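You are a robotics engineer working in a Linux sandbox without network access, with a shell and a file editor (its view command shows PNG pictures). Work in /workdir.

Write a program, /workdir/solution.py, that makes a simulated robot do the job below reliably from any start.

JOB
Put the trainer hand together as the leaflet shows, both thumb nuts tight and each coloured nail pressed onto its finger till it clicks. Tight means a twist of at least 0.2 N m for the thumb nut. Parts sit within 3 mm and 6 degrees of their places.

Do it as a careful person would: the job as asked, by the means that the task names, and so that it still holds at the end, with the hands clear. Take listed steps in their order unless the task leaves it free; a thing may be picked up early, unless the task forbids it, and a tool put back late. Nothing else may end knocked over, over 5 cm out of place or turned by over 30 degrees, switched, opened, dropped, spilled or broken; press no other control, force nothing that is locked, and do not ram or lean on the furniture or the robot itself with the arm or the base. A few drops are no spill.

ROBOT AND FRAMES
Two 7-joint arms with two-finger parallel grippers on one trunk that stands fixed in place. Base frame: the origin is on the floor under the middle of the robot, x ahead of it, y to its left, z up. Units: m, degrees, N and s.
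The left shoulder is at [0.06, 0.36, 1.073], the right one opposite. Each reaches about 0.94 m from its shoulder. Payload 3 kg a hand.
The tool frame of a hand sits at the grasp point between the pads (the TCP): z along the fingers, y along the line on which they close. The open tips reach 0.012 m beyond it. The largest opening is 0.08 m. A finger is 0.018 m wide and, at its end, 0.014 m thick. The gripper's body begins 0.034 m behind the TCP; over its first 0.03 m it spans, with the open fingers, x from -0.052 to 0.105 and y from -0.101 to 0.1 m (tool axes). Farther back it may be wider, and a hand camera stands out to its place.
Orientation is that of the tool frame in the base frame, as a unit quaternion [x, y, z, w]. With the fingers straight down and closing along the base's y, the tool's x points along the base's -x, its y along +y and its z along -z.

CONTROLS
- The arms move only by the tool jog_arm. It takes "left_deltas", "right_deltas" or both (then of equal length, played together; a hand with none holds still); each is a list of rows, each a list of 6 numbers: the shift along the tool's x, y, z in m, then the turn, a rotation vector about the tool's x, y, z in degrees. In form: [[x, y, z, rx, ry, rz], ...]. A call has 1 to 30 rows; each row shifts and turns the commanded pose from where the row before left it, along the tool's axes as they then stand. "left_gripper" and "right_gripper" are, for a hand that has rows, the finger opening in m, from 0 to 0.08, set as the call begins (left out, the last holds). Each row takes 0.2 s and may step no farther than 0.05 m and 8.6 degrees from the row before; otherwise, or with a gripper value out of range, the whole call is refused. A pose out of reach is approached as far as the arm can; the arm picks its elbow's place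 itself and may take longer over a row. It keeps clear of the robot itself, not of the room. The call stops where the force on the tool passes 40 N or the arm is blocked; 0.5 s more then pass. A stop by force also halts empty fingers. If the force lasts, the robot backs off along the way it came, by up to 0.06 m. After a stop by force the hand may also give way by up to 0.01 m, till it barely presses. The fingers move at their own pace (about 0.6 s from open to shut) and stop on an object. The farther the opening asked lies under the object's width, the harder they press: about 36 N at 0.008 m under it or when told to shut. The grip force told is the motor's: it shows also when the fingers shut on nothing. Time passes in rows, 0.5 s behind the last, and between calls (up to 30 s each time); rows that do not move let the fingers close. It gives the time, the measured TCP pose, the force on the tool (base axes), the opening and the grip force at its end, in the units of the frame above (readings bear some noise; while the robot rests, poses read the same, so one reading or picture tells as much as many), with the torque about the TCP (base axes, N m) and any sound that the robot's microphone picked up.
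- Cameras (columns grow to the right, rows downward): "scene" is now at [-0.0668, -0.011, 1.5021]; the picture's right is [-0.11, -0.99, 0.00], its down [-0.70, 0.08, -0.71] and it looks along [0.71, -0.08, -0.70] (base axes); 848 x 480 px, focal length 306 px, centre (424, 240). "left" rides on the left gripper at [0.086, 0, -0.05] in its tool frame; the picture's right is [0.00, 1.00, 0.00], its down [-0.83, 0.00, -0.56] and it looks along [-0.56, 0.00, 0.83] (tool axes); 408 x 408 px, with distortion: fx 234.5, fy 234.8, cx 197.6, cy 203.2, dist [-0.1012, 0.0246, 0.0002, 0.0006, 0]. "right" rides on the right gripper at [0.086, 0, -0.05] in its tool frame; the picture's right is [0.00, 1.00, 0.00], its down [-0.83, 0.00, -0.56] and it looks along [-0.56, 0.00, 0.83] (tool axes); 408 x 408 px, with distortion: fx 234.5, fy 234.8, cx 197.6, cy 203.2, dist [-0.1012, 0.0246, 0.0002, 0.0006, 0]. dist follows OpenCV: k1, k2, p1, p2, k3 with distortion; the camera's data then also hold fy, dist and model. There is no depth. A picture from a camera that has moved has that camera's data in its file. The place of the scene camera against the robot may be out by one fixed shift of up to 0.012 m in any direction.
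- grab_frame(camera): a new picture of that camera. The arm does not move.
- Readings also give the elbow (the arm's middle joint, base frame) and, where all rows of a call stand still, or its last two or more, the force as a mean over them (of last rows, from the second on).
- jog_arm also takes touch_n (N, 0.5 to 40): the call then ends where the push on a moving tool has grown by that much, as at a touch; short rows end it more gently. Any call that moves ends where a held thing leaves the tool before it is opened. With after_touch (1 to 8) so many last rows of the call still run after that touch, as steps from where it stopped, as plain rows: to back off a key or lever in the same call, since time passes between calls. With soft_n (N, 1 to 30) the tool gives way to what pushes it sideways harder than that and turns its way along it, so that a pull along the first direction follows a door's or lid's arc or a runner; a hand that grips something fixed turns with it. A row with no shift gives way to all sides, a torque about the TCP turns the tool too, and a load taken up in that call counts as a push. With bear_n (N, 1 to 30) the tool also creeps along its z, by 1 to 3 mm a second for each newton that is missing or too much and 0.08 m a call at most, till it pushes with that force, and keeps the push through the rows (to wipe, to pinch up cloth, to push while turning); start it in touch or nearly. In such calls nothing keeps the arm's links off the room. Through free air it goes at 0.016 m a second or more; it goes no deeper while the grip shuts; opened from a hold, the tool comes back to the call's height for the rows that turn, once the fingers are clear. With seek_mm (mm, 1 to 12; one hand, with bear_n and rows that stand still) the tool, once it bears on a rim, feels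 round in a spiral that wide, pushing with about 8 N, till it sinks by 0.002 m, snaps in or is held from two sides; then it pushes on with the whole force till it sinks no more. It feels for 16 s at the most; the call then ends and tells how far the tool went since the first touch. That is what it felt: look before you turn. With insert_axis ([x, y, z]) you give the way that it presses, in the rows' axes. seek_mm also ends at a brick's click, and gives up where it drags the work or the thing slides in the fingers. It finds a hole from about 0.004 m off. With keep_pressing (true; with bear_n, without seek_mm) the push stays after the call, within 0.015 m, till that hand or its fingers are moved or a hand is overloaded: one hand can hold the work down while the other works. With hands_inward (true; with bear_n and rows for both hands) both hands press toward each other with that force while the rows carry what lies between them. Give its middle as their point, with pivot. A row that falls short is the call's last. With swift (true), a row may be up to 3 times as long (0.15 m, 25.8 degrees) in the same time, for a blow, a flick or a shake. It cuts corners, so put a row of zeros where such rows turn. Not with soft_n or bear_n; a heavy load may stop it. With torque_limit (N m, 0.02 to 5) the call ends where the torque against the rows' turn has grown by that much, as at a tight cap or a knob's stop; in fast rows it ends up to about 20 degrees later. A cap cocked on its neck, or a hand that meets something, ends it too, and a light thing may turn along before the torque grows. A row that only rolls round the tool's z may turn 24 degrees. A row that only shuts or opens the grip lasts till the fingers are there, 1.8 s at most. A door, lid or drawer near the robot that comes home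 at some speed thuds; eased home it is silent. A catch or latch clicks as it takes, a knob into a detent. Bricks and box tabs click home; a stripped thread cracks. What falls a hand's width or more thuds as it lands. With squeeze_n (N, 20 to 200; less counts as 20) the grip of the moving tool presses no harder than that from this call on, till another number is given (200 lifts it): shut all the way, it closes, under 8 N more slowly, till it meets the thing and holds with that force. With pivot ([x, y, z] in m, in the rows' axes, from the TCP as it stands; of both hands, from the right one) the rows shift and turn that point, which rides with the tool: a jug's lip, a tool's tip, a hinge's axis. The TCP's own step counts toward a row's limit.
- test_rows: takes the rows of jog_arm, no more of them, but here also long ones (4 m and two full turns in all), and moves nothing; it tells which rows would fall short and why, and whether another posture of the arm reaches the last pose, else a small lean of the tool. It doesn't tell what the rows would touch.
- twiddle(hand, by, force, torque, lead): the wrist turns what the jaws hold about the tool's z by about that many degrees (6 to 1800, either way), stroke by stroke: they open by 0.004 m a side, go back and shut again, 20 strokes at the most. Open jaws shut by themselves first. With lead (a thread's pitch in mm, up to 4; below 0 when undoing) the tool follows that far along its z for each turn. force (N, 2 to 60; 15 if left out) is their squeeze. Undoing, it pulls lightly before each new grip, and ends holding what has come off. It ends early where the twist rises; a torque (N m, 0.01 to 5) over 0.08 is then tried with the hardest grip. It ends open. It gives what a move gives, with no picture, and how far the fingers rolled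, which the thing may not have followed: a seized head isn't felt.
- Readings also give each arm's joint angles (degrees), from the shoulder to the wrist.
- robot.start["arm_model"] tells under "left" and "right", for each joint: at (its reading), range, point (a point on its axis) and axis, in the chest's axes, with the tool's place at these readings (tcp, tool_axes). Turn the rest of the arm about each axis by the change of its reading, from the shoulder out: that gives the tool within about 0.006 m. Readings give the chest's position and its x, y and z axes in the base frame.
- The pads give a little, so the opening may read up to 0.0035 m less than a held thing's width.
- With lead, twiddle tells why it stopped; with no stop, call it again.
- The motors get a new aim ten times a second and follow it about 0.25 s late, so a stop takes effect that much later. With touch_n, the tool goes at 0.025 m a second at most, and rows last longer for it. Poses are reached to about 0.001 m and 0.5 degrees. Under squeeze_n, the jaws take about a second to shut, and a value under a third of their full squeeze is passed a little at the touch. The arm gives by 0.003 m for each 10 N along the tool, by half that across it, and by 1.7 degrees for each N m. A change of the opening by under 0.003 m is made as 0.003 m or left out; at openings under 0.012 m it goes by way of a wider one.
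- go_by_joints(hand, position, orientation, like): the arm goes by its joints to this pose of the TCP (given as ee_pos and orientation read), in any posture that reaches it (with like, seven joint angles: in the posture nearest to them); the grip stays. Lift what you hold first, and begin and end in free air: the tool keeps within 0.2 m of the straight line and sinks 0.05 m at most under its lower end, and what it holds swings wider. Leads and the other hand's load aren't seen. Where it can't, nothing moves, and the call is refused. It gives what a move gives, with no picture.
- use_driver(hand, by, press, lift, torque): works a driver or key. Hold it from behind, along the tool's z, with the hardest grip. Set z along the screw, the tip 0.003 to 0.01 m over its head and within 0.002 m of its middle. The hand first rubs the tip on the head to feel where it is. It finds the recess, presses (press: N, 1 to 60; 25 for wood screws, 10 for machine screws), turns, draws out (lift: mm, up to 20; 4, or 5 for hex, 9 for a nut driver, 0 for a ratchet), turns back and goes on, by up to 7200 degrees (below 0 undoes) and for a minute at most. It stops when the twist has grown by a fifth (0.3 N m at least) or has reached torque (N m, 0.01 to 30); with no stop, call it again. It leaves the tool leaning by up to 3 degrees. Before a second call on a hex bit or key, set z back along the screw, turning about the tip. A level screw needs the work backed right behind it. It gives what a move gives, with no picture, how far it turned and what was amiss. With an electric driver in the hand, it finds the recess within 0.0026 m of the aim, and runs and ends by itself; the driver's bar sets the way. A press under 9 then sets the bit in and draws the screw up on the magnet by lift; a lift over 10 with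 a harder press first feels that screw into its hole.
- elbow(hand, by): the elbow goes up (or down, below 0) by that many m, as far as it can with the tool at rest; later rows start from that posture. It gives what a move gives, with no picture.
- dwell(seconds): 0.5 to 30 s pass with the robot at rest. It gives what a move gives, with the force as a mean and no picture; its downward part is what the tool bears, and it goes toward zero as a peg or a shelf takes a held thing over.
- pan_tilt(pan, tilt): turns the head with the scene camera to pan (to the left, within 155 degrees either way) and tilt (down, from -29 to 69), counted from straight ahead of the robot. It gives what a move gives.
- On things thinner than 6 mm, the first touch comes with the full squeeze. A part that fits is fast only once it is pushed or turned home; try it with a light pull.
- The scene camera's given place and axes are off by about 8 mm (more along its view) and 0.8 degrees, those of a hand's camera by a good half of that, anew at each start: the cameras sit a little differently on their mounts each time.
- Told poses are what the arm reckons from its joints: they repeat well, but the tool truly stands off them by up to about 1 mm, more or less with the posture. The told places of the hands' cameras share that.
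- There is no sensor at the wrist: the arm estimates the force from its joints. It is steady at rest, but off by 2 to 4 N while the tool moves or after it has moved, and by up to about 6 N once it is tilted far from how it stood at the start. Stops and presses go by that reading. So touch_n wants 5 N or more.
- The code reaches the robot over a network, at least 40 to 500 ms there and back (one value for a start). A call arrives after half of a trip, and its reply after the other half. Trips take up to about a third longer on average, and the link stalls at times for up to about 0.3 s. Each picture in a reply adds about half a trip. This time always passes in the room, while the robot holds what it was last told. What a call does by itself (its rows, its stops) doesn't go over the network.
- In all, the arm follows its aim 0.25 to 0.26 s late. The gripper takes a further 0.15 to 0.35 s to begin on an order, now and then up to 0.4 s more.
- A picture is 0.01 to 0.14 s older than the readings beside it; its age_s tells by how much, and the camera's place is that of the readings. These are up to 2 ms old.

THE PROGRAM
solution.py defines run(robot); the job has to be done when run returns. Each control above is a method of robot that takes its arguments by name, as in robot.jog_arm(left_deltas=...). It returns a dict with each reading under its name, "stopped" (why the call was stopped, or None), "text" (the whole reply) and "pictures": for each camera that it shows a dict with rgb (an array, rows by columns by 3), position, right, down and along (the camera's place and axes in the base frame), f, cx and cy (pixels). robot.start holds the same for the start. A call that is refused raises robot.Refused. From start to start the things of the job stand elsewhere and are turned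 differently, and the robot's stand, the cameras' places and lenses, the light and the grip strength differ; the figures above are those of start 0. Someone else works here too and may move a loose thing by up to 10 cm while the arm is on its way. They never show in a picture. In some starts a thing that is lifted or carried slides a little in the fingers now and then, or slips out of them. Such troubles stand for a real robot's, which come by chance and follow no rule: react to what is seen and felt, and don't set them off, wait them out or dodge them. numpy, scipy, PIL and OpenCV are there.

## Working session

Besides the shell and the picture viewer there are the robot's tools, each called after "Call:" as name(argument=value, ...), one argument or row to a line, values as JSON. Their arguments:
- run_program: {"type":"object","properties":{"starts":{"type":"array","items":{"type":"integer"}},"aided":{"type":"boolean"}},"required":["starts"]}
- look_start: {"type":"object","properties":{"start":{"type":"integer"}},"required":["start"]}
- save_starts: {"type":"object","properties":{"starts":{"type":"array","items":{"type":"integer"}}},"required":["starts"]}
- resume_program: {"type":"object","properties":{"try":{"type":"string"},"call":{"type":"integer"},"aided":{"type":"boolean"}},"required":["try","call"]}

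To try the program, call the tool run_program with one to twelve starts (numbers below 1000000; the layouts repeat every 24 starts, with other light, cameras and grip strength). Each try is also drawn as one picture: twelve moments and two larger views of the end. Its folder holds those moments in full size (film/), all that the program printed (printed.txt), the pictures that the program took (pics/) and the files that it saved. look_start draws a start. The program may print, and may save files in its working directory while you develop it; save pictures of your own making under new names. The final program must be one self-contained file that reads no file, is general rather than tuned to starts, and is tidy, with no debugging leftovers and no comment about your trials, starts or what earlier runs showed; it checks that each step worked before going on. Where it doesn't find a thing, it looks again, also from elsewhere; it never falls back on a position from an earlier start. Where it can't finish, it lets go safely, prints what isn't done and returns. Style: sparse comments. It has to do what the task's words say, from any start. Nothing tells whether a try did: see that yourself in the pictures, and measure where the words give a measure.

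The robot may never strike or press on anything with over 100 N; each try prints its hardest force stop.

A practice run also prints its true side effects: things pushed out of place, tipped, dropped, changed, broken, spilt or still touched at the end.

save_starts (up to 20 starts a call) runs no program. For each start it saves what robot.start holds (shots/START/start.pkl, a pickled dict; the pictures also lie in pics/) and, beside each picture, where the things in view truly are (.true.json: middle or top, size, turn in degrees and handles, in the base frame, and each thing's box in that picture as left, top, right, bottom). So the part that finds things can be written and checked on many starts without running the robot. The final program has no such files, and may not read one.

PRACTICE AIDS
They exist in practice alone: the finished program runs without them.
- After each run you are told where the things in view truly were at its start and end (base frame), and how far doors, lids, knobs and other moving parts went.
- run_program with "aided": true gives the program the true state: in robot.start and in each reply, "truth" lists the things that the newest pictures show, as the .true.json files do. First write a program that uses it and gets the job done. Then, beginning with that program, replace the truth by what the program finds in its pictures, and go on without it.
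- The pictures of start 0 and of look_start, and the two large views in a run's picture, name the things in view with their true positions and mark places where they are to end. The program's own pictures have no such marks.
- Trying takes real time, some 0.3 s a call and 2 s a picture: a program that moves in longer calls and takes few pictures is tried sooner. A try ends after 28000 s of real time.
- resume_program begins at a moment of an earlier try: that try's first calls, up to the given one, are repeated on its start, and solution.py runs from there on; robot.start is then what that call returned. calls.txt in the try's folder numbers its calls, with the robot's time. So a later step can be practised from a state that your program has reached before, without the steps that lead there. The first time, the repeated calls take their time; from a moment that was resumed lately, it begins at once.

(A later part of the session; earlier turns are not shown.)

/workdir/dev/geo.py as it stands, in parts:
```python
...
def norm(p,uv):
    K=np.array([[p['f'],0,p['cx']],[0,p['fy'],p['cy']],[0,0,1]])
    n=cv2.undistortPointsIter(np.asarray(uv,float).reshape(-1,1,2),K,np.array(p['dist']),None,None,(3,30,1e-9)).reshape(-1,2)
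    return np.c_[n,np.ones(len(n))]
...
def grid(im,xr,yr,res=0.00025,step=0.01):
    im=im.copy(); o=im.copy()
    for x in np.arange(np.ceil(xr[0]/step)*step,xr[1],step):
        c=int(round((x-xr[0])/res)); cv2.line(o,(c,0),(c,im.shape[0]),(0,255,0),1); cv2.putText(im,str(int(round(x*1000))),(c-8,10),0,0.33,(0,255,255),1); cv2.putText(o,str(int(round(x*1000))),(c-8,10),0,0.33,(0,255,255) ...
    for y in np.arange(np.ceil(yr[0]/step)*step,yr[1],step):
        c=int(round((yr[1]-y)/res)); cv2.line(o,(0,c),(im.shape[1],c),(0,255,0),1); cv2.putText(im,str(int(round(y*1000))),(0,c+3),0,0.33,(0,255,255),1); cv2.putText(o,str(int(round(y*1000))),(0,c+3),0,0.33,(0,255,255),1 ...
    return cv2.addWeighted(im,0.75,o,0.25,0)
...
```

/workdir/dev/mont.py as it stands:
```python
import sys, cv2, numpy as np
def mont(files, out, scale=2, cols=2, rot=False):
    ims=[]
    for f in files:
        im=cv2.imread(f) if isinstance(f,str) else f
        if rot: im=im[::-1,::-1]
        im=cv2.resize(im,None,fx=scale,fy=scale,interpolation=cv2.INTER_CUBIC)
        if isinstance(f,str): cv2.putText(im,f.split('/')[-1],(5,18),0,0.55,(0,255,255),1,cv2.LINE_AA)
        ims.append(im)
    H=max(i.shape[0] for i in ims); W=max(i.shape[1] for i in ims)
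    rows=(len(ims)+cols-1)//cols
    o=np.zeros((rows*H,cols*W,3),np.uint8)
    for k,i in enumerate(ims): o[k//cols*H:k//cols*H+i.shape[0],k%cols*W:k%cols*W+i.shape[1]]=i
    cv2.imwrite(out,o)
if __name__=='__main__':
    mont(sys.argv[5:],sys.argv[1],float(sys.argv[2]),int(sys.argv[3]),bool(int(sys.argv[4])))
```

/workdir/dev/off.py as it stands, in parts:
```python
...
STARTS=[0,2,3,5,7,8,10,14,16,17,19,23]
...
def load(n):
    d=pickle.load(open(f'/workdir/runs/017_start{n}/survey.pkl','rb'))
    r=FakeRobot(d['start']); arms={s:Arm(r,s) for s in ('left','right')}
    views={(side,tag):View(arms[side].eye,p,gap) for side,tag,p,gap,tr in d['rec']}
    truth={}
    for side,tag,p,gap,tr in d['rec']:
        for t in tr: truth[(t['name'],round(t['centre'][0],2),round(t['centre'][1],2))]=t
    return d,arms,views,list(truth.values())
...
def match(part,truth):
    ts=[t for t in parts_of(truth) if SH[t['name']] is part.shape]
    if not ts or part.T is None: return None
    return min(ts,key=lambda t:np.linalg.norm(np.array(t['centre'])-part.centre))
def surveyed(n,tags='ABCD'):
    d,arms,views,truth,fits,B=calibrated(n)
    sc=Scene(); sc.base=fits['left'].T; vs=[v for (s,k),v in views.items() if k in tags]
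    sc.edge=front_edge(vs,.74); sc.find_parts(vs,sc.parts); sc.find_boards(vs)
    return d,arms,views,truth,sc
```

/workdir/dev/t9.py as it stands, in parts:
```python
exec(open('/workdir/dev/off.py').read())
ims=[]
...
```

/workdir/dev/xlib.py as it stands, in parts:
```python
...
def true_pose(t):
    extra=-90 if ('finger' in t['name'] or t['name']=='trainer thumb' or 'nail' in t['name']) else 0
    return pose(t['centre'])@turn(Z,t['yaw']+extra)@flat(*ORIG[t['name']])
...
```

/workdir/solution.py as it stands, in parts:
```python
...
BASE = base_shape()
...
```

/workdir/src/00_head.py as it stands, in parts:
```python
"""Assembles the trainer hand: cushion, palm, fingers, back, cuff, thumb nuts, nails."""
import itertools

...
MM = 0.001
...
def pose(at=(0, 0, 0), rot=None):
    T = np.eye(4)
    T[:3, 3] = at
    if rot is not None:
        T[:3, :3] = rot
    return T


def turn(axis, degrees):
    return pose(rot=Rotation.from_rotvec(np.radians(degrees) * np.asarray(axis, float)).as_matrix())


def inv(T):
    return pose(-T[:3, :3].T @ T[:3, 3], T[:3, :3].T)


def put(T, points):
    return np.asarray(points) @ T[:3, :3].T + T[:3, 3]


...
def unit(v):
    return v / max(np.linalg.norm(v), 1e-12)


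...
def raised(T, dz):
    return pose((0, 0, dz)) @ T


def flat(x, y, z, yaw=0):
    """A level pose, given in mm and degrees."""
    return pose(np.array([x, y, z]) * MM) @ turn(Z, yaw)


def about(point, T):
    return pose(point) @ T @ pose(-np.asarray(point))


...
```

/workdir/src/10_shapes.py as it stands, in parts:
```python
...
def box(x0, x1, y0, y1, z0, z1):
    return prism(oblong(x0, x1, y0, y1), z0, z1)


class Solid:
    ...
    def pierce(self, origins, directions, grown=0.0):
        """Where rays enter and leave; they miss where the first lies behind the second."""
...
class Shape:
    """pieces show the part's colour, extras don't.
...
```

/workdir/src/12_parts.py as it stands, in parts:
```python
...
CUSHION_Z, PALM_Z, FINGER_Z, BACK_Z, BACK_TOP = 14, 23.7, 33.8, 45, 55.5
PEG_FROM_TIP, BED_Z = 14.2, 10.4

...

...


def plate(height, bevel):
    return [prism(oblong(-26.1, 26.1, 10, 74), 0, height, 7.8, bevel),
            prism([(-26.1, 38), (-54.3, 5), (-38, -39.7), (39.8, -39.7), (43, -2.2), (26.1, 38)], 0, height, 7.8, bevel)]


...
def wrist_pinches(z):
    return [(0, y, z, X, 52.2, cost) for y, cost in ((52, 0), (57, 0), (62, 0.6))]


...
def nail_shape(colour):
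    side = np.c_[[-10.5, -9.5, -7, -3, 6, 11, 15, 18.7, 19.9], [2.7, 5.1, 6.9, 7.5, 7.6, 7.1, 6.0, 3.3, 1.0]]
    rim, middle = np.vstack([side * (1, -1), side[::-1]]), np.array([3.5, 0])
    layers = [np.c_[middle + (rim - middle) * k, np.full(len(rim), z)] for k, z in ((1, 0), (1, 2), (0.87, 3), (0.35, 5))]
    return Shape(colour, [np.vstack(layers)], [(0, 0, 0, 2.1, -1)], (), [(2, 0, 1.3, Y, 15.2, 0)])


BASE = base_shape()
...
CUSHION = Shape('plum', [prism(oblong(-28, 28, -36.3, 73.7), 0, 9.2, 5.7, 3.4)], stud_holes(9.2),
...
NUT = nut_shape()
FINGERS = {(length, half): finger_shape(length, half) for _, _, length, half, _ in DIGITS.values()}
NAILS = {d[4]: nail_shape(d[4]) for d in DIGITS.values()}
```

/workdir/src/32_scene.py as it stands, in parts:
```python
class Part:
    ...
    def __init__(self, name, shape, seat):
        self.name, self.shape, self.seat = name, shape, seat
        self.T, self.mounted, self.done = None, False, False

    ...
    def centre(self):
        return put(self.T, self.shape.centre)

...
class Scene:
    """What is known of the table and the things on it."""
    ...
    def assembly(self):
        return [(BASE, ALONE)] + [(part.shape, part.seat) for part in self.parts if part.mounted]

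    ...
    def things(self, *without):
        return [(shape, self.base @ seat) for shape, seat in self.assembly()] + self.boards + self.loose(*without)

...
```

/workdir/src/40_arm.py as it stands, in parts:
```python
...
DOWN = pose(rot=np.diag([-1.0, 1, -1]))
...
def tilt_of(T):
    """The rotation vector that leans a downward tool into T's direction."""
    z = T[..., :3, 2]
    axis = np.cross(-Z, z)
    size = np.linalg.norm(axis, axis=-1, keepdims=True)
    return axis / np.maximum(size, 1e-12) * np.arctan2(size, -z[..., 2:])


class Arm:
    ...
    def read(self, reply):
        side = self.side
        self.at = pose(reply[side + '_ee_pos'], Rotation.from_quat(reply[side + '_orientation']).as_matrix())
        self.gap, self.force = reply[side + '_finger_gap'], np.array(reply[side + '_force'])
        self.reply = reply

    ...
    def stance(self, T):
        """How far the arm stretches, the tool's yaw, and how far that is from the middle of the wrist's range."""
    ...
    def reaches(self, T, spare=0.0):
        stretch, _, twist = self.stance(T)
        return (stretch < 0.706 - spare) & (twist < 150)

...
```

View /workdir/tmp/a.png

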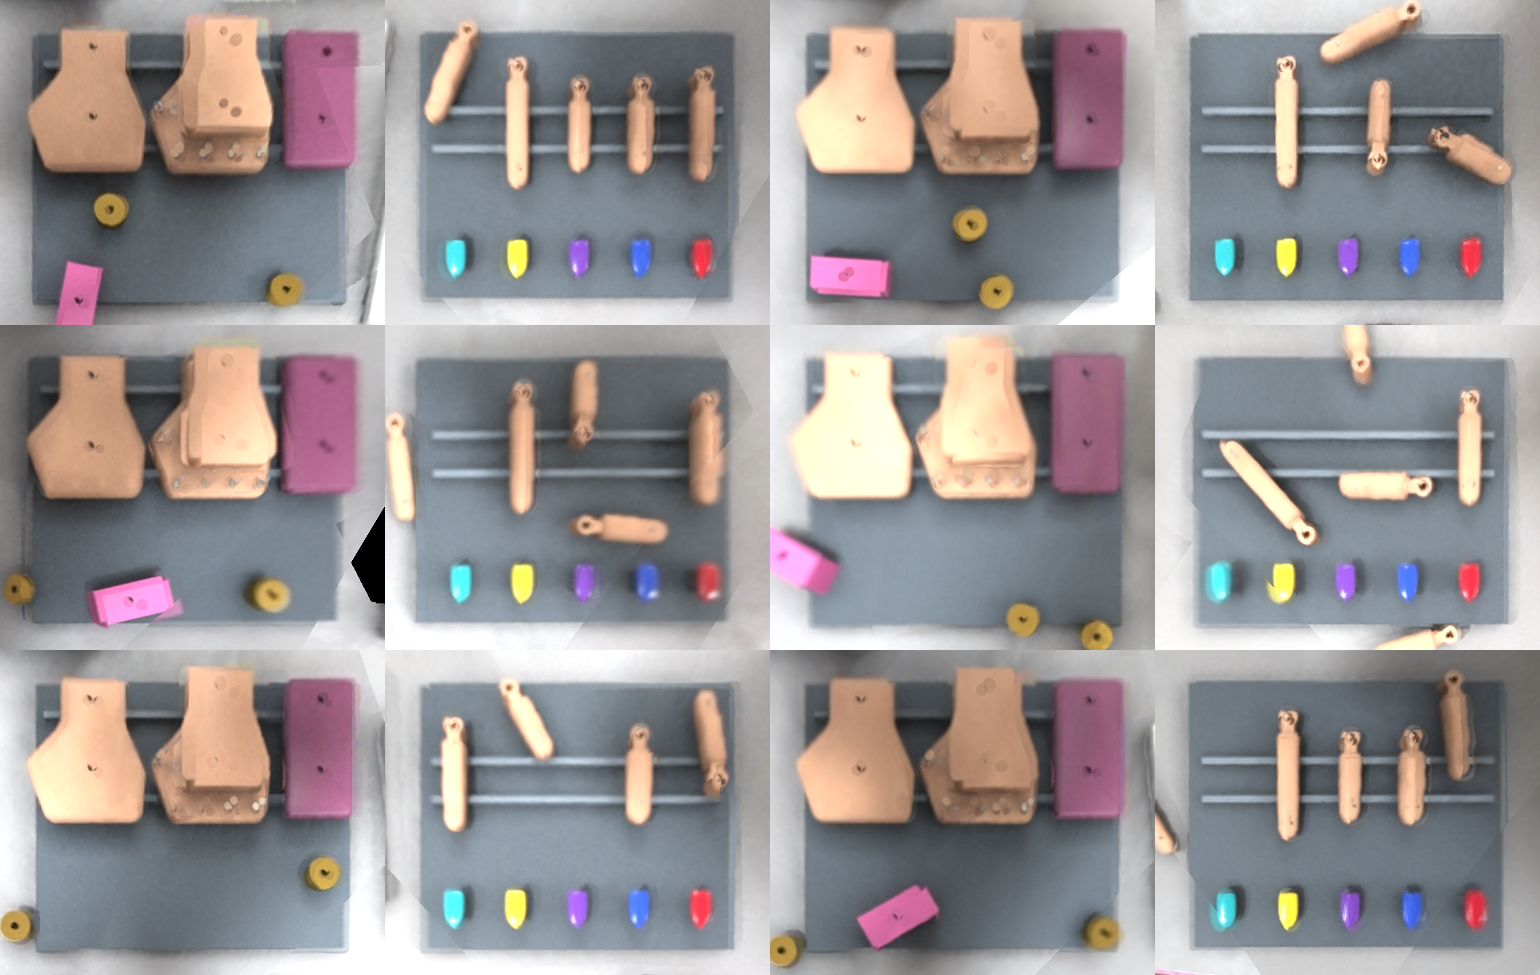

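```bash
cd /workdir; df -h /workdir | tail -1; python3 - <<'EOF'
s=open('src/12_parts.py').read()
a=s.index('def board_shape'); b=s.index('def plate(')
s=s[:a]+'''def board_shape(rails, stands=()):
    extras = [box(-122, 122, y - 2.5, y + 2.5, 8, 15) for y in rails] + [box(x - 4, x + 4, -88, -70, 8, 20) for x in stands]
    return Shape('board', [box(-134, 134, -114.5, 114.5, 0, 8)], extras=extras, rests=(0,))


'''+s[b:]
s=s.replace("BOARDS = [board_shape(137, (15, 81)), board_shape(133, (14, 45), range(-100, 101, 50))]","BOARDS = [board_shape((12.5, 83)), board_shape((12, 43.5), range(-100, 101, 50))]")
open('src/12_parts.py','w').write(s)
EOF
cat dev/e10.py; cat dev/e9.py; ls runs/017_start2/pics | head -8; cat runs/017_start2/pics/$(ls runs/017_start2/pics | grep json | grep -v true | sed -n 5p) | head -c 700
```

```text
/dev/vda        252G  1.9G   80G   3% /
def run(robot):
    g=Lab(robot); a=g.L; b=g.R
    PR=flat(480,-480,1000)@DOWN; PL=flat(480,480,1000)@DOWN
    for k in range(2):
        a.call('twiddle',hand='left',by=1800,force=15,torque=.3,lead=1.0); a.aim=a.at; say(a,'twiddle'); brief(a); print(a.reply['left_ft_torque'],a.at[:3,3]); g.see('left',f'nut{k+4}'); g.tell('nut','base')
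        if a.reply['stopped']: break
    a.go(raised(a.aim,.12)); a.go(PL,opening=.045)
    P=true_pose(dict(name='trainer thumb',centre=[.8095,-.31,.762],yaw=-90))
    GA=grip(26,0,14,180,0); pick(b,P,GA,.035)
    for TA in (flat(640,-7,950)@turn(X,90)@DOWN,):
        part=TA@inv(GA); GB=flat(51,0,-1.5)@turn(X,0); TB=part@GB
        print(np.round(TA,2),np.round(TB,2),b.stance(TA),a.stance(TB))
        print(robot.test_rows(right_deltas=b.rows([TA],.3,40))['text'][-200:])
        b.go(raised(b.aim,.1),TA); say(b,'A',TA); print(b.reply['right_joint angles'])
        pre=TB@pose((0,0,-.08)); a.go(pre); say(a,'pre',pre); print(a.reply['left_joint angles']); g.see('left','h0')
        print(robot.test_rows(left_deltas=a.rows([TB],.02))['text'][-200:])
        a.go(TB,step=.01,touch_n=10); say(a,'B',TB); say(b,'A',TA); g.see('left','h1')
        a.set_jaws(0); say(a,'B shut',TB); say(b,'A',TA); b.set_jaws(.04); b.go(TA@pose((0,0,-.08))); say(a,'B',TB); g.see('right','h2'); g.tell('trainer thumb')
        b.go(PR); say(b,'park',PR)
        T=flat(600,180,800)@DOWN; a.go(raised(T,.1)); say(a,'down',raised(T,.1)); print(a.reply['left_joint angles'])
def brief(a):
    for k,v in a.reply.items():
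        if not k.startswith(('left','right','chest','head','text','pictures','truth','time')): print('      ',k,':',v)
    for l in a.reply['text'].split('\n'):
        if ':' not in l or 'sound' in l or 'heard' in l: print('      |',l)
def run(robot):
    g=Lab(robot); a=g.L; b=g.R
    PR=flat(480,-480,1000)@DOWN; PL=flat(480,480,1000)@DOWN
    t0=[dict(name=n,centre=c,yaw=y) for n,c,y in (('trainer hand base',[.7385,.034,.777],-91),('thumb nut',[.737,.371,.755],-26),('teal trainer nail',[.701,-.16,.763],-90),('blue trainer nail',[.701,-.31,.763],-90),('trainer long finger',[.6943,.039,.781],-99.3),('trainer short finger',[.71,-.021,.781],-72))]
    g.truth=t0; B=g.get('trainer hand base'); N=g.get('thumb nut'); N=pose(N[:3,3])
    for nail,fin,L,z in (('teal','long',96,12.3),('blue','short',66,11.3)):
        g.truth=t0; P=g.get(nail+' trainer nail'); goal=g.get(f'trainer {fin} finger')@flat(L-PEG_FROM_TIP,0,BED_Z)
        G=grip(2,0,z,180,0); pick(b,P,G,.03,.05); H=lambda z: raised(goal,z*MM)@G
        b.go(H(45),H(6),step=.03); g.see('right',nail+'0'); g.tell(nail,fin)
        b.go(H(-3),step=.002,touch_n=6); say(b,'touch',H(0)); brief(b); g.see('right',nail+'1'); g.tell(nail)
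        if nail=='teal':
            b.jog([[0.]*6]*2,bear_n=25,seek_mm=3); say(b,'seek',H(0)); brief(b)
        else:
            b.go(raised(b.aim,-.008),step=.001,touch_n=25); say(b,'press',H(0)); brief(b)
        g.see('right',nail+'2'); g.tell(nail)
        b.go(raised(b.at,.0015)); say(b,'relax',H(0)); b.set_jaws(.022); say(b,'open',H(0)); b.go(H(45)); g.see('right',nail+'3'); g.tell(nail,fin)
    b.go(PR)
    G=grip(0,0,17,0,0); pick(a,N,G,.04); goal=pose((B@flat(0,0,55.5))[:3,3]); H=lambda z: raised(goal,z*MM)@G
    a.go(H(45),H(18),step=.03); g.see('left','nut0'); g.tell('nut')
    a.go(H(-3),step=.003,touch_n=6); say(a,'touch',H(0)); brief(a); g.see('left','nut1'); g.tell('nut')
    for k in range(2):
        a.call('twiddle',hand='left',by=360,force=15,torque=.25,lead=1.0); a.aim=a.at; say(a,'twiddle',H(0)); brief(a); print(a.reply['left_joint angles'][6]); g.see('left',f'nut{k+2}'); g.tell('nut')
000_left.json
000_left.png
000_right.json
000_right.png
000_scene.json
000_scene.png
003_left.json
003_left.png
{"position": [0.6793, 0.2288, 1.0138], "right": [-0.709, 0.7052, -0.0009], "down": [0.5821, 0.586, 0.5637], "along": [0.3981, 0.3991, -0.826], "f": 234.5, "cx": 197.6, "cy": 203.2, "fy": 234.8, "dist": [-0.1012, 0.0246, 0.0002, 0.0006, 0], "model": "radial", "age_s": 0.023}
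```

```bash
cd /workdir; cat > src/50_plan.py <<'EOF'


# ---------------------------------------------------------------- room for the gripper

REAR = 0.92
MOST_TILT = 36.5


def lattice(x0, x1, y0, y1, z0, z1, step):
    """Points all over the faces of a box."""
    axes = [np.linspace(a, b, int(np.ceil((b - a) / step)) + 1) for a, b in ((x0, x1), (y0, y1), (z0, z1))]
    points = np.stack(np.meshgrid(*axes), -1).reshape(-1, 3)
    return points[((points == (x0, y0, z0)) | (points == (x1, y1, z1))).any(1)] * MM


def both_jaws(points):
    return np.vstack([points, points * (1, -1, 1)]), np.repeat([0.5, -0.5], len(points))


TIPS = both_jaws(np.vstack([lattice(-9, 9, 0, 14, 12.4, 12.4, 3), lattice(-9, 9, 0, 14.5, -5, 8, 4.6)]))
KNUCKLES = both_jaws(np.vstack([lattice(-10, 10, 11, 18 + k, -10 - 1.4 * k, -10 - 1.4 * k, 7) for k in (0, 4, 8)]))
BODY = np.vstack([lattice(-21, 21, -101, 101, -34, -34, 8), lattice(-32, 32, -101, 101, -90, -44, 12),
                  lattice(-52, -30, -20, 20, -82, -43, 11), lattice(72, 110, -16, 16, -85, -47, 10),
                  lattice(-55, 75, -55, 55, -260, -100, 45)])


@functools.lru_cache(maxsize=200)
def top_view(shape, placed):
    """The first cell of a placed shape and the heights of its top from there on."""
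    T = np.frombuffer(placed).reshape(4, 4)
    cells = (put(T, shape.corners)[:, :2] - Relief.ORIGIN) / MM
    first = np.floor(cells.min(0)).astype(int)
    heights = np.zeros(np.ceil(cells.max(0)).astype(int) - first + 1, np.float32)
    for solid in shape.solids:
        cells = (put(T, solid.corners)[:, :2] - Relief.ORIGIN) / MM - first
        window = tuple(slice(int(a), int(b) + 1) for a, b in zip(cells.min(0), cells.max(0)))
        xy = (np.mgrid[window].reshape(2, -1).T + first) * MM + Relief.ORIGIN
        enter, leave = solid.pierce(put(inv(T), np.c_[xy, np.full(len(xy), 2.0)]), -T[2, :3])
        heights[window] = np.maximum(heights[window], np.where(enter < leave, 2.0 - enter, 0).reshape(heights[window].shape))
    return first, heights


class Relief:
    """Heights on a millimetre grid. The back of the table, behind the kit, counts as taken."""

    ORIGIN, SIZE = np.array([0.35, -0.8]), (800, 1600)

    def __init__(self, scene, things):
        x, y = (start + np.arange(n) * MM for start, n in zip(self.ORIGIN, self.SIZE))
        H = np.full(self.SIZE, scene.table, np.float32)
        for shape, T in things:
            (i, j), heights = top_view(shape, T.tobytes())
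            window = H[max(i, 0):i + len(heights), max(j, 0):j + heights.shape[1]]
            if window.shape == heights.shape:
                np.maximum(window, heights, out=window)
        last = ndimage.maximum_filter1d(np.where(H > scene.table + MM, x[:, None], 0).max(0), 41)
        wedge = scene.table + np.minimum(2 * (x[:, None] - np.maximum(REAR, last + 0.006)), 0.33)
        H = np.maximum(H, wedge.astype(np.float32))
        self.layers = {m: cv2.dilate(H, cv2.getStructuringElement(cv2.MORPH_ELLIPSE, (2 * m + 1,) * 2)) for m in (1, 3, 6)}
        self.layers[0] = H

    def under(self, points, margin=0):
        cells = np.clip(np.rint((points[..., :2] - self.ORIGIN) / MM).astype(np.int32), 0, np.array(self.SIZE) - 1)
        return self.layers[margin][cells[..., 0], cells[..., 1]]

    def room(self, poses, points, margin, sides=0, gaps=0):
        """How far each pose could sink before one of these points touches."""
        least = np.empty(len(poses))
        gaps = np.broadcast_to(gaps, len(poses))
        for k in range(0, len(poses), 500):
            T = poses[k:k + 500]
            spread = (gaps[k:k + 500, None] * sides)[..., None] * T[:, None, :3, 1]
            world = points @ T[:, :3, :3].transpose(0, 2, 1) + T[:, None, :3, 3] + spread
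            least[k:k + 500] = (world[..., 2] - self.under(world, margin)).min(1)
        return least

    def jaw_room(self, poses, gaps, margin=1):
        return np.minimum(self.room(poses, TIPS[0], margin, TIPS[1], gaps),
                          self.room(poses, KNUCKLES[0], max(margin, 3), KNUCKLES[1], gaps) - MM)

    def tool_room(self, poses, gaps, margin=1):
        return np.minimum(self.jaw_room(poses, gaps, margin), self.room(poses, BODY, 6) - 2 * MM)

    def jaw_play(self, poses, widths, plays):
        """The widest play that the jaws have around a part, the room under the tool, and a cost for both."""
        room = self.jaw_room(poses, widths + plays[0] * MM)
        free = np.flatnonzero(room > 0)
        room[free] = np.minimum(room[free], self.room(poses[free], BODY, 6) - 2 * MM)
        play, free = np.full(len(poses), float(plays[0])), np.flatnonzero(room > 0.3 * MM)
        cost = np.where(room > 0.3 * MM, 0.9 * np.maximum(2.5 - room / MM, 0) + 1.2 * len(plays), np.inf)
        for wider in plays[1:] + plays[-1:]:
            margin = np.where(play[free] == wider, 3, 1).max(initial=1)
            free = free[self.jaw_room(poses[free], widths[free] + wider * MM, margin) > np.minimum(room[free], 2 * MM) - 0.2 * MM]
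            play[free] = wider
            cost[free] -= 1.2
        return play * MM, room, cost


# ---------------------------------------------------------------- grips

SINKS = {12: 3, 11.5: 2.2, 11: 1.5, 10: 0.8, 8.5: 0.3, 7: 0, 5: 0}


@functools.lru_cache(maxsize=None)
def grips(shape):
    """Every way to pinch a shape: the tool's poses in its frame, the widths, the costs."""
    moves = np.array([turn(Y, pitch) @ pose((0, 0, -sink * MM)) for pitch in np.arange(0, 360, 7.5) for sink in SINKS])
    shallow = np.tile(list(SINKS.values()), len(moves) // len(SINKS))
    poses, widths, costs = [], [], []
    for *point, closing, width, cost in shape.pinches:
        for across in (closing, -closing):
            ahead = X if closing is Z else -Z
            poses.append(pose(np.array(point) * MM, np.c_[np.cross(across, ahead), across, ahead]) @ moves)
            widths.append(np.full(len(moves), width * MM))
            costs.append(cost + shallow)
    G = np.vstack(poses)
    body = BODY[::2] @ G[:, :3, :3].transpose(0, 2, 1) + G[:, None, :3, 3]
    clear = ~((body > shape.corners.min(0) - 0.006) & (body < shape.corners.max(0) + 0.006)).all(2).any(1)
    return G[clear], np.concatenate(widths)[clear], np.concatenate(costs)[clear]


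def lean(T):
    return np.degrees(np.arccos(np.clip(-T[..., 2, 2], -1, 1)))


def strain(arm, T, per_degree=0.05):
    """A cost for leaning the tool, twisting the wrist and stretching the arm."""
    stretch, _, twist = arm.stance(T)
    cost = per_degree * lean(T) + twist / 150 + np.maximum(twist - 120, 0) / 15 + np.maximum(stretch - 0.69, 0) / 0.008
    return np.where(arm.reaches(T, 0.002) & (lean(T) < MOST_TILT), cost, np.inf)


class Hold:
    """A grip on a part. G is the tool's pose in the part's frame, T its pose when the jaws close."""

    def __init__(self, arm, part, G, width, cost, T=None, play=0.01, room=0.01):
        self.arm, self.part, self.G, self.width, self.cost = arm, part, G, width, cost
        self.T, self.play, self.room = T, play, room


class Release:
    """Where a held part is let go, and how much wider than it the jaws open."""

    def __init__(self, goal, play, cost):
        self.goal, self.play, self.cost = goal, play, cost


def holds(arm, part, relief):
    """The ways in which an arm can take a part from where it lies, best first."""
    G, widths, costs = grips(part.shape)
    near = lean(part.T @ G) < MOST_TILT + 16
    G, widths, costs = G[near], widths[near], costs[near].copy()
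    for tried in part.tried:
        costs += 2.0 * (np.linalg.norm(G[:, :3] - tried[:3], axis=(1, 2)) < 0.15) * (np.linalg.norm(G[:, :3, 3] - tried[:3, 3], axis=1) < 0.004)
    rolls = np.array([0, 8, -8, 16, -16])
    T = (part.T @ G)[:, None] @ np.array([about((0, 0, 0.009), turn(X, roll)) for roll in rolls])
    total = costs[:, None] + strain(arm, T) + 0.25 * np.abs(rolls)
    play, room = np.zeros((2, *total.shape))
    able = np.isfinite(total)
    play[able], room[able], tight = relief.jaw_play(T[able], widths[np.nonzero(able)[0]], (4, 7, 12))
    total[able] += tight
    found = [Hold(arm, part, G[i], widths[i], total[i, k], T[i, k], play[i, k], room[i, k])
             for i, k in enumerate(total.argmin(1)) if np.isfinite(total[i, k])]
    return sorted(found, key=lambda hold: hold.cost)


def ways_in(part):
    """Poses, in the frame of its seat, from which a part drops into place, with costs."""
    if part.shape in FINGERS.values():
        return [(flat(0, 0, lift) @ turn(Y, -tip_up), cost) for lift, tip_up, cost in ((2, 3, 0), (3.5, 8, 1), (5, 12, 4))]
    if part.shape in NAILS.values():
        return [(ALONE, 0)]
    lifts = [THREAD] if part.shape is NUT else [0.5, 4, 8, 12]
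    return [(flat(0, 0, lift, spin), 0.4 * (lift - lifts[0])) for spin in part.shape.spins for lift in lifts]


def best_release(options, base, relief):
    """Of several holds on one part, the one that best puts it in its place, and how."""
    if not options:
        return None
    arm, part = options[0].arm, options[0].part
    ways, costs = (np.array(column) for column in zip(*ways_in(part)))
    T = base @ part.seat @ ways @ np.array([hold.G for hold in options])[:, None]
    upright = part.shape is NUT or part.shape in NAILS.values()
    total = np.array([hold.cost for hold in options])[:, None] + costs + strain(arm, T, 0.3 if upright else 0.05)
    if part.shape in NAILS.values():
        total[lean(T) > 17] = np.inf
    able, play = np.isfinite(total), np.zeros(total.shape)
    widths = np.array([hold.width for hold in options])[np.nonzero(able)[0]]
    play[able], _, tight = relief.jaw_play(T[able], widths, (3, 6))
    total[able] += tight
    i, k = np.unravel_index(total.argmin(), total.shape)
    return (options[i], Release(part.seat @ ways[k], play[i, k], total[i, k])) if np.isfinite(total[i, k]) else None


# ---------------------------------------------------------------- putting a part down for a new grip

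def flat_places(scene, relief, shape):
    """Level poses of a part on free, flat ground."""
    low, high = shape.corners.min(0) / MM - 8, shape.corners.max(0) / MM + 8
    feet = lattice(low[0], high[0], low[1], high[1], 0, 0, 9) - shape.centre * (1, 1, 0)
    places = np.array([turn(Z, yaw) for yaw in range(0, 360, 30)])[:, None].repeat(15 * 41, 1)
    places[..., :2, 3] = np.stack(np.meshgrid(np.linspace(0.57, 0.85, 15), np.linspace(-0.5, 0.5, 41)), -1).reshape(-1, 2)
    places = places.reshape(-1, 4, 4)
    world = feet @ places[:, :3, :3].transpose(0, 2, 1) + places[:, None, :3, 3]
    places[:, 2, 3] = relief.under(world).min(1)
    even = (relief.under(world, 6).max(1) < places[:, 2, 3] + MM) & (places[:, 2, 3] < scene.table + 0.016)
    inside = (world[..., 0] > np.polyval(scene.edge, world[..., 1]) + 0.012).all(1)
    return places[even & inside] @ pose(-shape.centre * (1, 1, 0))


def tipping(shape, G):
    """The least turn that brings the tool within its lean, from an upright part, and how far a part may be left tilted."""
    limit = 70 if shape in FINGERS.values() else 62 if shape is NUT or shape in NAILS.values() else 40
    tilt = tilt_of(G)
    return unit(tilt), np.degrees(np.linalg.norm(tilt)), limit


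def put_downs(hold, places, relief, near):
    """Ways to leave a held part so that it lies or falls upright, best first, each with the place it ends in."""
    shape, found = hold.part.shape, []
    axis, angle, limit = tipping(shape, hold.G)
    for most in (35, 29, 23, 12, 0):
        left = max(angle - most, 0)
        if left > limit or (found and left == 0):
            continue
        tipped = about(shape.centre, turn(axis, -left))
        goals = places @ raised(tipped, MM - put(tipped, shape.corners)[:, 2].min())
        cost = strain(hold.arm, goals @ hold.G) + np.linalg.norm(goals[:, :2, 3] - near[:2], axis=1) / 0.08 + 0.12 * left
        order = np.argsort(cost)[:min(500, np.isfinite(cost).sum())]
        play = 0.012 if left > 40 else 0.006
        drop = np.maximum(2 - relief.tool_room(goals[order] @ hold.G, hold.width + play, 3) / MM, 0)
        found += [(Release(raised(goals[k], d * MM), play, hold.cost + cost[k] + 0.5 * d), places[k]) for k, d in zip(order, drop) if d < 10]
    return sorted(found, key=lambda way: way[0].cost)


def clash(hold, G, width):
    """Whether jaws at G would run into those of a hold."""
    tips = put(inv(hold.G) @ G, TIPS[0] + np.outer(TIPS[1], Y) * (width + 0.004))
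    x, y, z = np.abs(tips[:, 0]), np.abs(tips[:, 1]) - hold.width / 2, tips[:, 2]
    return ((x < 0.0108) & (y > -0.002) & (y < 0.02) & (z < 0.0145)).any()


def counter_holds(hold, taker):
    """The grips from the part's top with which the other arm can take it over, face to face."""
    G, widths, costs = grips(hold.part.shape)
    facing = (G[:, :3, 2] @ hold.G[:3, 2] < -0.96) & (lean(G) < 16)
    tool = giving_pose(hold.arm) @ inv(hold.G) @ G
    _, _, twist = taker.stance(tool)
    order = [i for i in np.argsort(costs + twist / 60 + 0.1 * lean(G)) if facing[i] and twist[i] < 135]
    return [Hold(taker, hold.part, G[i], widths[i], costs[i] + twist[i] / 60, tool[i]) for i in order if not clash(hold, G[i], widths[i])]


def giving_pose(arm):
    return flat(640, 7 * arm.sign, 950) @ turn(X, -90 * arm.sign) @ DOWN
EOF
sed -i 's/^import itertools/import functools\nimport itertools/' src/00_head.py
python3 - <<'EOF'
s=open('/workdir/src/12_parts.py').read()
s=s.replace("PEG_FROM_TIP, BED_Z = 14.2, 10.4","PEG_FROM_TIP, BED_Z, THREAD = 14.2, 10.4, 6.5")
s=s.replace("((52, 0), (57, 0), (62, 0.6))","((47, 3), (52, 0), (57, 0), (62, 0.6), (68, 4))")
s=s.replace("[(2, 0, 1.3, Y, 15.2, 0)])","[(-8, 0, 1.3, Y, 15, 6), (2, 0, 1.3, Y, 15.2, 0), (12.5, 0, 1.3, Y, 15.2, 6)])")
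open('/workdir/src/12_parts.py','w').write(s)
s=open('/workdir/src/32_scene.py').read()
s=s.replace("self.T, self.mounted, self.done = None, False, False","self.T, self.mounted, self.done, self.tried = None, False, False, []")
open('/workdir/src/32_scene.py','w').write(s)
EOF
python3 - <<'EOF'
import pickle,glob,json
import numpy as np
# all layouts: base and the things near it
for n in range(24):
    th={}
    for f in glob.glob(f'/workdir/shots/{n}/pics/*.true.json'):
        for t in json.load(open(f))['things']: th[(t['name'],tuple(t['centre']))]=t
    b=[t for t in th.values() if 'base' in t['name']][0]; c=np.array(b['centre'])
    near=[(t['name'].replace('trainer ',''),np.round((np.array(t['centre'])-c)[:2]*1000).astype(int).tolist(),t['yaw'],t['tilt']) for t in th.values() if t is not b and abs(t['centre'][1]-c[1])<.185 and t['foot_top_z'][0]<.745]
    print(n,c[:2],b['yaw'],near)
EOF
```

```text
0 [ 0.79  -0.049] -101.0 []
1 [0.738 0.029] -70.0 []
2 [ 0.768 -0.022] -92.0 [('medium finger', [9, -130], 178.0, 90)]
3 [ 0.785 -0.062] -89.0 []
4 [ 0.766 -0.093] -91.0 []
5 [ 0.734 -0.016] -71.0 []
6 [ 0.768 -0.025] -82.0 []
7 [ 0.742 -0.022] -99.0 [('medium finger', [33, -146], -88.0, 0)]
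8 [ 0.756 -0.026] -80.0 []
9 [0.752 0.114] -88.0 [('thumb nut', [-99, 178], 175.0, 0)]
10 [ 0.779 -0.02 ] -89.0 []
11 [0.762 0.028] -111.0 []
12 [0.747 0.007] -92.0 []
13 [0.739 0.034] -91.0 []
14 [ 0.747 -0.119] -93.0 [('medium finger', [12, -155], -75.0, 0)]
15 [ 0.782 -0.001] -90.0 []
16 [ 0.748 -0.017] -95.0 [('medium finger', [-20, -121], -94.0, 179)]
17 [0.758 0.087] 91.0 [('thumb nut', [-93, 165], -175.0, 14)]
18 [ 0.763 -0.021] -88.0 [('medium finger', [70, -109], -90.0, 0)]
19 [ 0.778 -0.013] 6.0 [('wrist cuff', [-159, 183], -94.0, 180)]
20 [ 0.769 -0.083] -78.0 []
21 [0.742 0.026] -91.0 [('medium finger', [-32, -132], 176.0, 90)]
22 [ 0.774 -0.008] -101.0 []
23 [ 0.77  -0.011] -175.0 [('medium finger', [-74, -152], -49.0, 0)]
```

```bash
cd /workdir; python3 - <<'EOF'
s=open('src/50_plan.py').read()
a=s.index('@functools.lru_cache(maxsize=None)'); b=s.index('def lean(T)')
s=s[:a]+'''@functools.lru_cache(maxsize=None)
def grips(shape):
    """Every way to pinch a shape: the tool's poses in its frame, the widths, the costs."""
    pitches = np.array([turn(Y, pitch) for pitch in np.arange(0, 360, 7.5)])[:, None]
    poses, widths, costs = [], [], []
    for (*point, closing, width, cost), sign, roll in itertools.product(shape.pinches, (1, -1), (0, 8, -8, 16, -16)):
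        ahead, skew = X if closing is Z else -Z, abs(np.sin(np.radians(roll))) * width / 2
        frame = pose(np.array(point) * MM, np.c_[np.cross(sign * closing, ahead), sign * closing, ahead])
        sinks = np.array([turn(X, roll) @ pose((0, 0, (skew - sink) * MM)) for sink in SINKS])
        poses.append((frame @ pitches @ sinks).reshape(-1, 4, 4))
        widths.append(np.full(len(poses[-1]), (width + 0.05 * abs(roll)) * MM))
        costs.append(cost + 0.35 * abs(roll) + np.tile(list(SINKS.values()), len(pitches)))
    return np.vstack(poses), np.concatenate(widths), np.concatenate(costs)


'''+s[b:]
a=s.index('def holds('); b=s.index('def ways_in(')
s=s[:a]+'''def holds(arm, part, relief):
    """The ways in which an arm can take a part from where it lies, best first."""
    G, widths, costs = grips(part.shape)
    costs = costs + strain(arm, part.T @ G)
    G, widths, costs = (column[np.isfinite(costs)] for column in (G, widths, costs))
    for tried in part.tried:
        costs += 2.5 * (np.abs(G - tried)[:, :3, :3].max((1, 2)) < 0.1) * (np.abs(G - tried)[:, :3, 3].max(1) < 0.004)
    play, room, tight = relief.jaw_play(part.T @ G, widths, (4, 7, 12))
    low, high = part.shape.corners.min(0) - 0.005, part.shape.corners.max(0) + 0.005
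    found = []
    for i in np.argsort(costs + tight)[:min(900, np.isfinite(tight).sum())]:
        body = put(G[i], BODY)
        if not ((body > low) & (body < high)).all(1).any():
            found.append(Hold(arm, part, G[i], widths[i], costs[i] + tight[i], play[i], room[i]))
    return found


'''+s[b:]
s=s.replace('''    """A grip on a part. G is the tool's pose in the part's frame, T its pose when the jaws close."""

    def __init__(self, arm, part, G, width, cost, T=None, play=0.01, room=0.01):
        self.arm, self.part, self.G, self.width, self.cost = arm, part, G, width, cost
        self.T, self.play, self.room = T, play, room
''','''    """A grip on a part. G is the tool's pose in the part's frame; the jaws come with some play and room below."""

    def __init__(self, arm, part, G, width, cost, play=0.012, room=0.01):
        self.arm, self.part, self.G, self.width = arm, part, G, width
        self.cost, self.play, self.room = cost, play, room
''')
a=s.index('    def jaw_play('); b=s.index('# ---------------------------------------------------------------- grips')
s=s[:a]+'''    def jaw_play(self, poses, widths, plays):
        """The widest play that the jaws have around a part, the room under the tool, and a cost for both."""
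        room = self.jaw_room(poses, widths + plays[0] * MM)
        free = np.flatnonzero(room > 0.3 * MM)
        room[free] = np.minimum(room[free], self.room(poses[free], BODY, 6) - 2 * MM)
        play, free = np.full(len(poses), float(plays[0])), np.flatnonzero(room > 0.3 * MM)
        cost = np.where(room > 0.3 * MM, 0.9 * np.maximum(2.5 - room / MM, 0) + 1.2 * len(plays), np.inf)
        for wider, margin in [(p, 1) for p in plays[1:]] + [(plays[-1], 3)]:
            free = free[self.jaw_room(poses[free], widths[free] + wider * MM, margin) > np.minimum(room[free], 2 * MM) - 0.2 * MM]
            play[free] = wider
            cost[free] -= 1.2
        return play * MM, room, cost


'''+s[b:]
a=s.index('def counter_holds('); b=s.index('def giving_pose(')
s=s[:a]+'''def counter_hold(hold, taker):
    """The best grip from the part's top with which the other arm can take it over, face to face."""
    G, widths, costs = grips(hold.part.shape)
    _, _, twist = taker.stance(giving_pose(hold.arm) @ inv(hold.G) @ G)
    able = (G[:, :3, 2] @ hold.G[:3, 2] < -0.95) & (lean(G) < 16) & (twist < 140)
    costs = np.where(able, costs + twist / 60 + 0.1 * lean(G), np.inf)
    for i in np.argsort(costs)[:min(400, able.sum())]:
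        if not clash(hold, G[i], widths[i]):
            return Hold(taker, hold.part, G[i], widths[i], costs[i])
    return None


'''+s[b:]
s=s.replace("flat(640, 7 * arm.sign, 950)","flat(655, 7 * arm.sign, 950)")
s+='''

# ---------------------------------------------------------------- where the base has to stand

def base_shift(scene, arms):
    """How to slide the base so that the upright tool reaches its studs and finger tips."""
    shifts = np.stack(np.meshgrid(np.arange(-0.15, 0.03, 0.005), np.arange(-0.1, 0.101, 0.005), [0]), -1).reshape(-1, 3)
    shifts = np.vstack([np.zeros(3), shifts])
    cost = np.linalg.norm(shifts, axis=1) / 0.04 + 1.5 * shifts.any(1)
    for part in scene.parts:
        T = np.tile(DOWN, (len(shifts), 1, 1))
        T[:, :3, 3] = put(scene.base @ part.seat, part.shape.centre + 0.011 * Z) + shifts
        leans = [np.maximum(arm.stance(T)[0] - 0.696, 0) / 0.0036 for arm in arms]
        bringer = leans[int(part.T is not None and part.centre[1] < 0)]
        if part.shape is NUT:
            cost += 2.5 * np.min(leans, 0) + 0.1 * bringer
        else:
            cost += np.minimum((0.4 if part.shape in NAILS.values() else 0.06) * bringer, 5)
    corners = put(scene.base, BASE.extras[0].corners)
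    fixed, loose = (Relief(scene, things).layers[0] > scene.table + MM for things in (scene.boards, scene.loose()))
    distance = ndimage.distance_transform_edt(~loose)

    def swept(margin, *moves):
        ring = (np.vstack([corners + move for move in moves])[:, 1::-1] - Relief.ORIGIN[::-1]) / MM
        mask = cv2.fillConvexPoly(np.zeros(Relief.SIZE, np.uint8), cv2.convexHull(np.rint(ring).astype(np.int32)), 1)
        return cv2.dilate(mask, np.ones((2 * margin + 1,) * 2, np.uint8)) > 0

    new, best = ~swept(4, 0), (np.inf, np.zeros(3))
    for k in np.argsort(cost):
        moved = corners + shifts[k]
        if cost[k] >= best[0]:
            break
        if k and (moved[:, 0] < np.polyval(scene.edge, moved[:, 1]) + 0.003).any():
            continue
        way = swept(3, 0, shifts[k]) & new
        if not (way & fixed).any():
            crowding = max(24 - distance[swept(0, shifts[k])].min(), 0) / 4
            best = min(best, (cost[k] + crowding + 0.02 * (way & loose).sum(), shifts[k]), key=lambda pair: pair[0])
    return best[1]
'''
open('src/50_plan.py','w').write(s)
s=open('src/32_scene.py').read()
s=s.replace("""        return [(shape, self.base @ seat) for shape, seat in self.assembly()] + self.boards + self.loose(*without)""","""        built = [] if self.base is None else [(shape, self.base @ seat) for shape, seat in self.assembly()]
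        return built + self.boards + self.loose(*without)""")
open('src/32_scene.py','w').write(s)
EOF
cat > dev/t10.py <<'EOF'
# planner test on surveyed scenes (cached)
exec(open('/workdir/dev/off.py').read())
import os
def scene_of(n):
    f=f'/workdir/tmp/scene{n}.pkl'
    if not os.path.exists(f):
        d,arms,views,truth,sc=surveyed(n)
        for p in sc.parts:
            t=match(p,truth)
            if t is not None and t['tilt']<3: p.T=true_pose(t)
        pickle.dump((sc.edge,sc.base,[T for s,T in sc.boards],[p.T for p in sc.parts]),open(f,'wb'))
    d,arms,views,truth=load(n); sc=Scene(); sc.edge,sc.base,b,ts=pickle.load(open(f,'rb')); sc.boards=list(zip(BOARDS,b))
    for p,T in zip(sc.parts,ts): p.T=T
    return sc,[arms['left'],arms['right']]
def desc(h):
    G=h.G; return '%s G(%s) lean %.0f roll %.0f play %.0f room %.1f c%.1f'%(h.arm.side[0],','.join('%.0f'%v for v in G[:3,3]/MM),lean(h.part.T@G),np.degrees(np.arcsin(G[2,1])),h.play/MM,h.room/MM,h.cost)
if __name__=='__main__':
  for n in [int(a) for a in sys.argv[1:]] or STARTS:
    sc,arms=scene_of(n); t0=time.time(); sh=base_shift(sc,arms); sc.base=pose(sh)@sc.base
    print('==',n,'shift',(sh/MM).round()[:2],'stud stretch',[round(min(a.stance(pose(put(sc.base,np.array([0,y,75])*MM))@DOWN)[0] for a in arms),3) for y in (0,56)],'%.1fs'%(time.time()-t0))
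    for p in sc.parts:
        t0=time.time(); rel=Relief(sc,sc.things(p)); opts=[holds(a,p,rel) for a in arms]
        plans=[r for r in (best_release(o,sc.base,rel) for o in opts) if r]
        if plans:
            h,r=min(plans,key=lambda x:x[1].cost)
            if r.cost>7 or len(sys.argv)==2: print('  %-13s'%p.name,desc(h),'| lean %.0f lift %.1f play %.0f total %.1f'%(lean(sc.base@r.goal@h.G),(r.goal[2,3]-p.seat[2,3])/MM,r.play/MM,r.cost),'%.1fs'%(time.time()-t0))
        else: print('  %-13s'%p.name,'NO DIRECT up %.2f'%p.T[2,2],[len(o) for o in opts],[desc(o[0]) for o in opts if o])
        p.mounted=True
EOF
python3 dev/t10.py 2
```

```text
== 2 shift [-95.  50.] stud stretch [np.float64(0.645), np.float64(0.695)] 0.1s
  cushion       l G(0,35,16) lean 8 roll 0 play 12 room 7.7 c3.5 | lean 7 lift 12.0 play 6 total 9.5 0.1s
  palm          l G(0,49,17) lean 15 roll 0 play 12 room 4.4 c1.9 | lean 15 lift 0.5 play 6 total 3.7 0.1s
  thumb         r G(32,0,14) lean 0 roll 0 play 12 room 8.7 c1.9 | lean 3 lift 2.0 play 6 total 2.6 0.3s
  little finger r G(31,0,16) lean 0 roll 0 play 12 room 10.2 c0.6 | lean 3 lift 2.0 play 6 total 1.1 0.3s
  middle finger r G(46,0,16) lean 0 roll 0 play 12 room 11.2 c0.7 | lean 3 lift 2.0 play 6 total 1.4 0.5s
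  index finger  r G(67,0,16) lean 0 roll 0 play 12 room 4.2 c4.1 | lean 3 lift 2.0 play 6 total 6.2 0.3s
  ring finger   NO DIRECT up -0.10 [0, 346] ['r G(39,-12,7) lean 6 roll 90 play 12 room 5.4 c2.9']
  back          l G(0,49,16) lean 15 roll 0 play 12 room 2.9 c3.2 | lean 15 lift 0.5 play 6 total 4.4 0.1s
  cuff          l G(0,1,19) lean 11 roll 0 play 12 room 3.2 c1.1 | lean 7 lift 0.5 play 6 total 1.9 0.1s
  front nut     l G(0,0,16) lean 0 roll 0 play 12 room 3.6 c0.0 | lean 0 lift 6.5 play 6 total 0.1 0.9s
  rear nut      l G(0,0,16) lean 0 roll 0 play 12 room 3.6 c0.0 | lean 0 lift 6.5 play 6 total 0.7 0.6s
  purple nail   r G(2,0,12) lean 0 roll 0 play 12 room 12.1 c3.1 | lean 0 lift 0.0 play 6 total 5.3 0.2s
  blue nail     r G(2,0,11) lean 0 roll 0 play 12 room 11.1 c1.1 | lean 0 lift 0.0 play 3 total 4.5 0.2s
  teal nail     r G(2,0,13) lean 0 roll 0 play 12 room 12.6 c2.6 | lean 0 lift 0.0 play 6 total 3.2 0.2s
  red nail      r G(2,0,13) lean 0 roll 0 play 12 room 12.6 c2.5 | lean 0 lift 0.0 play 6 total 3.2 0.2s
  yellow nail   r G(2,0,13) lean 0 roll 0 play 12 room 12.6 c2.6 | lean 0 lift 0.0 play 6 total 3.1 0.2s
```

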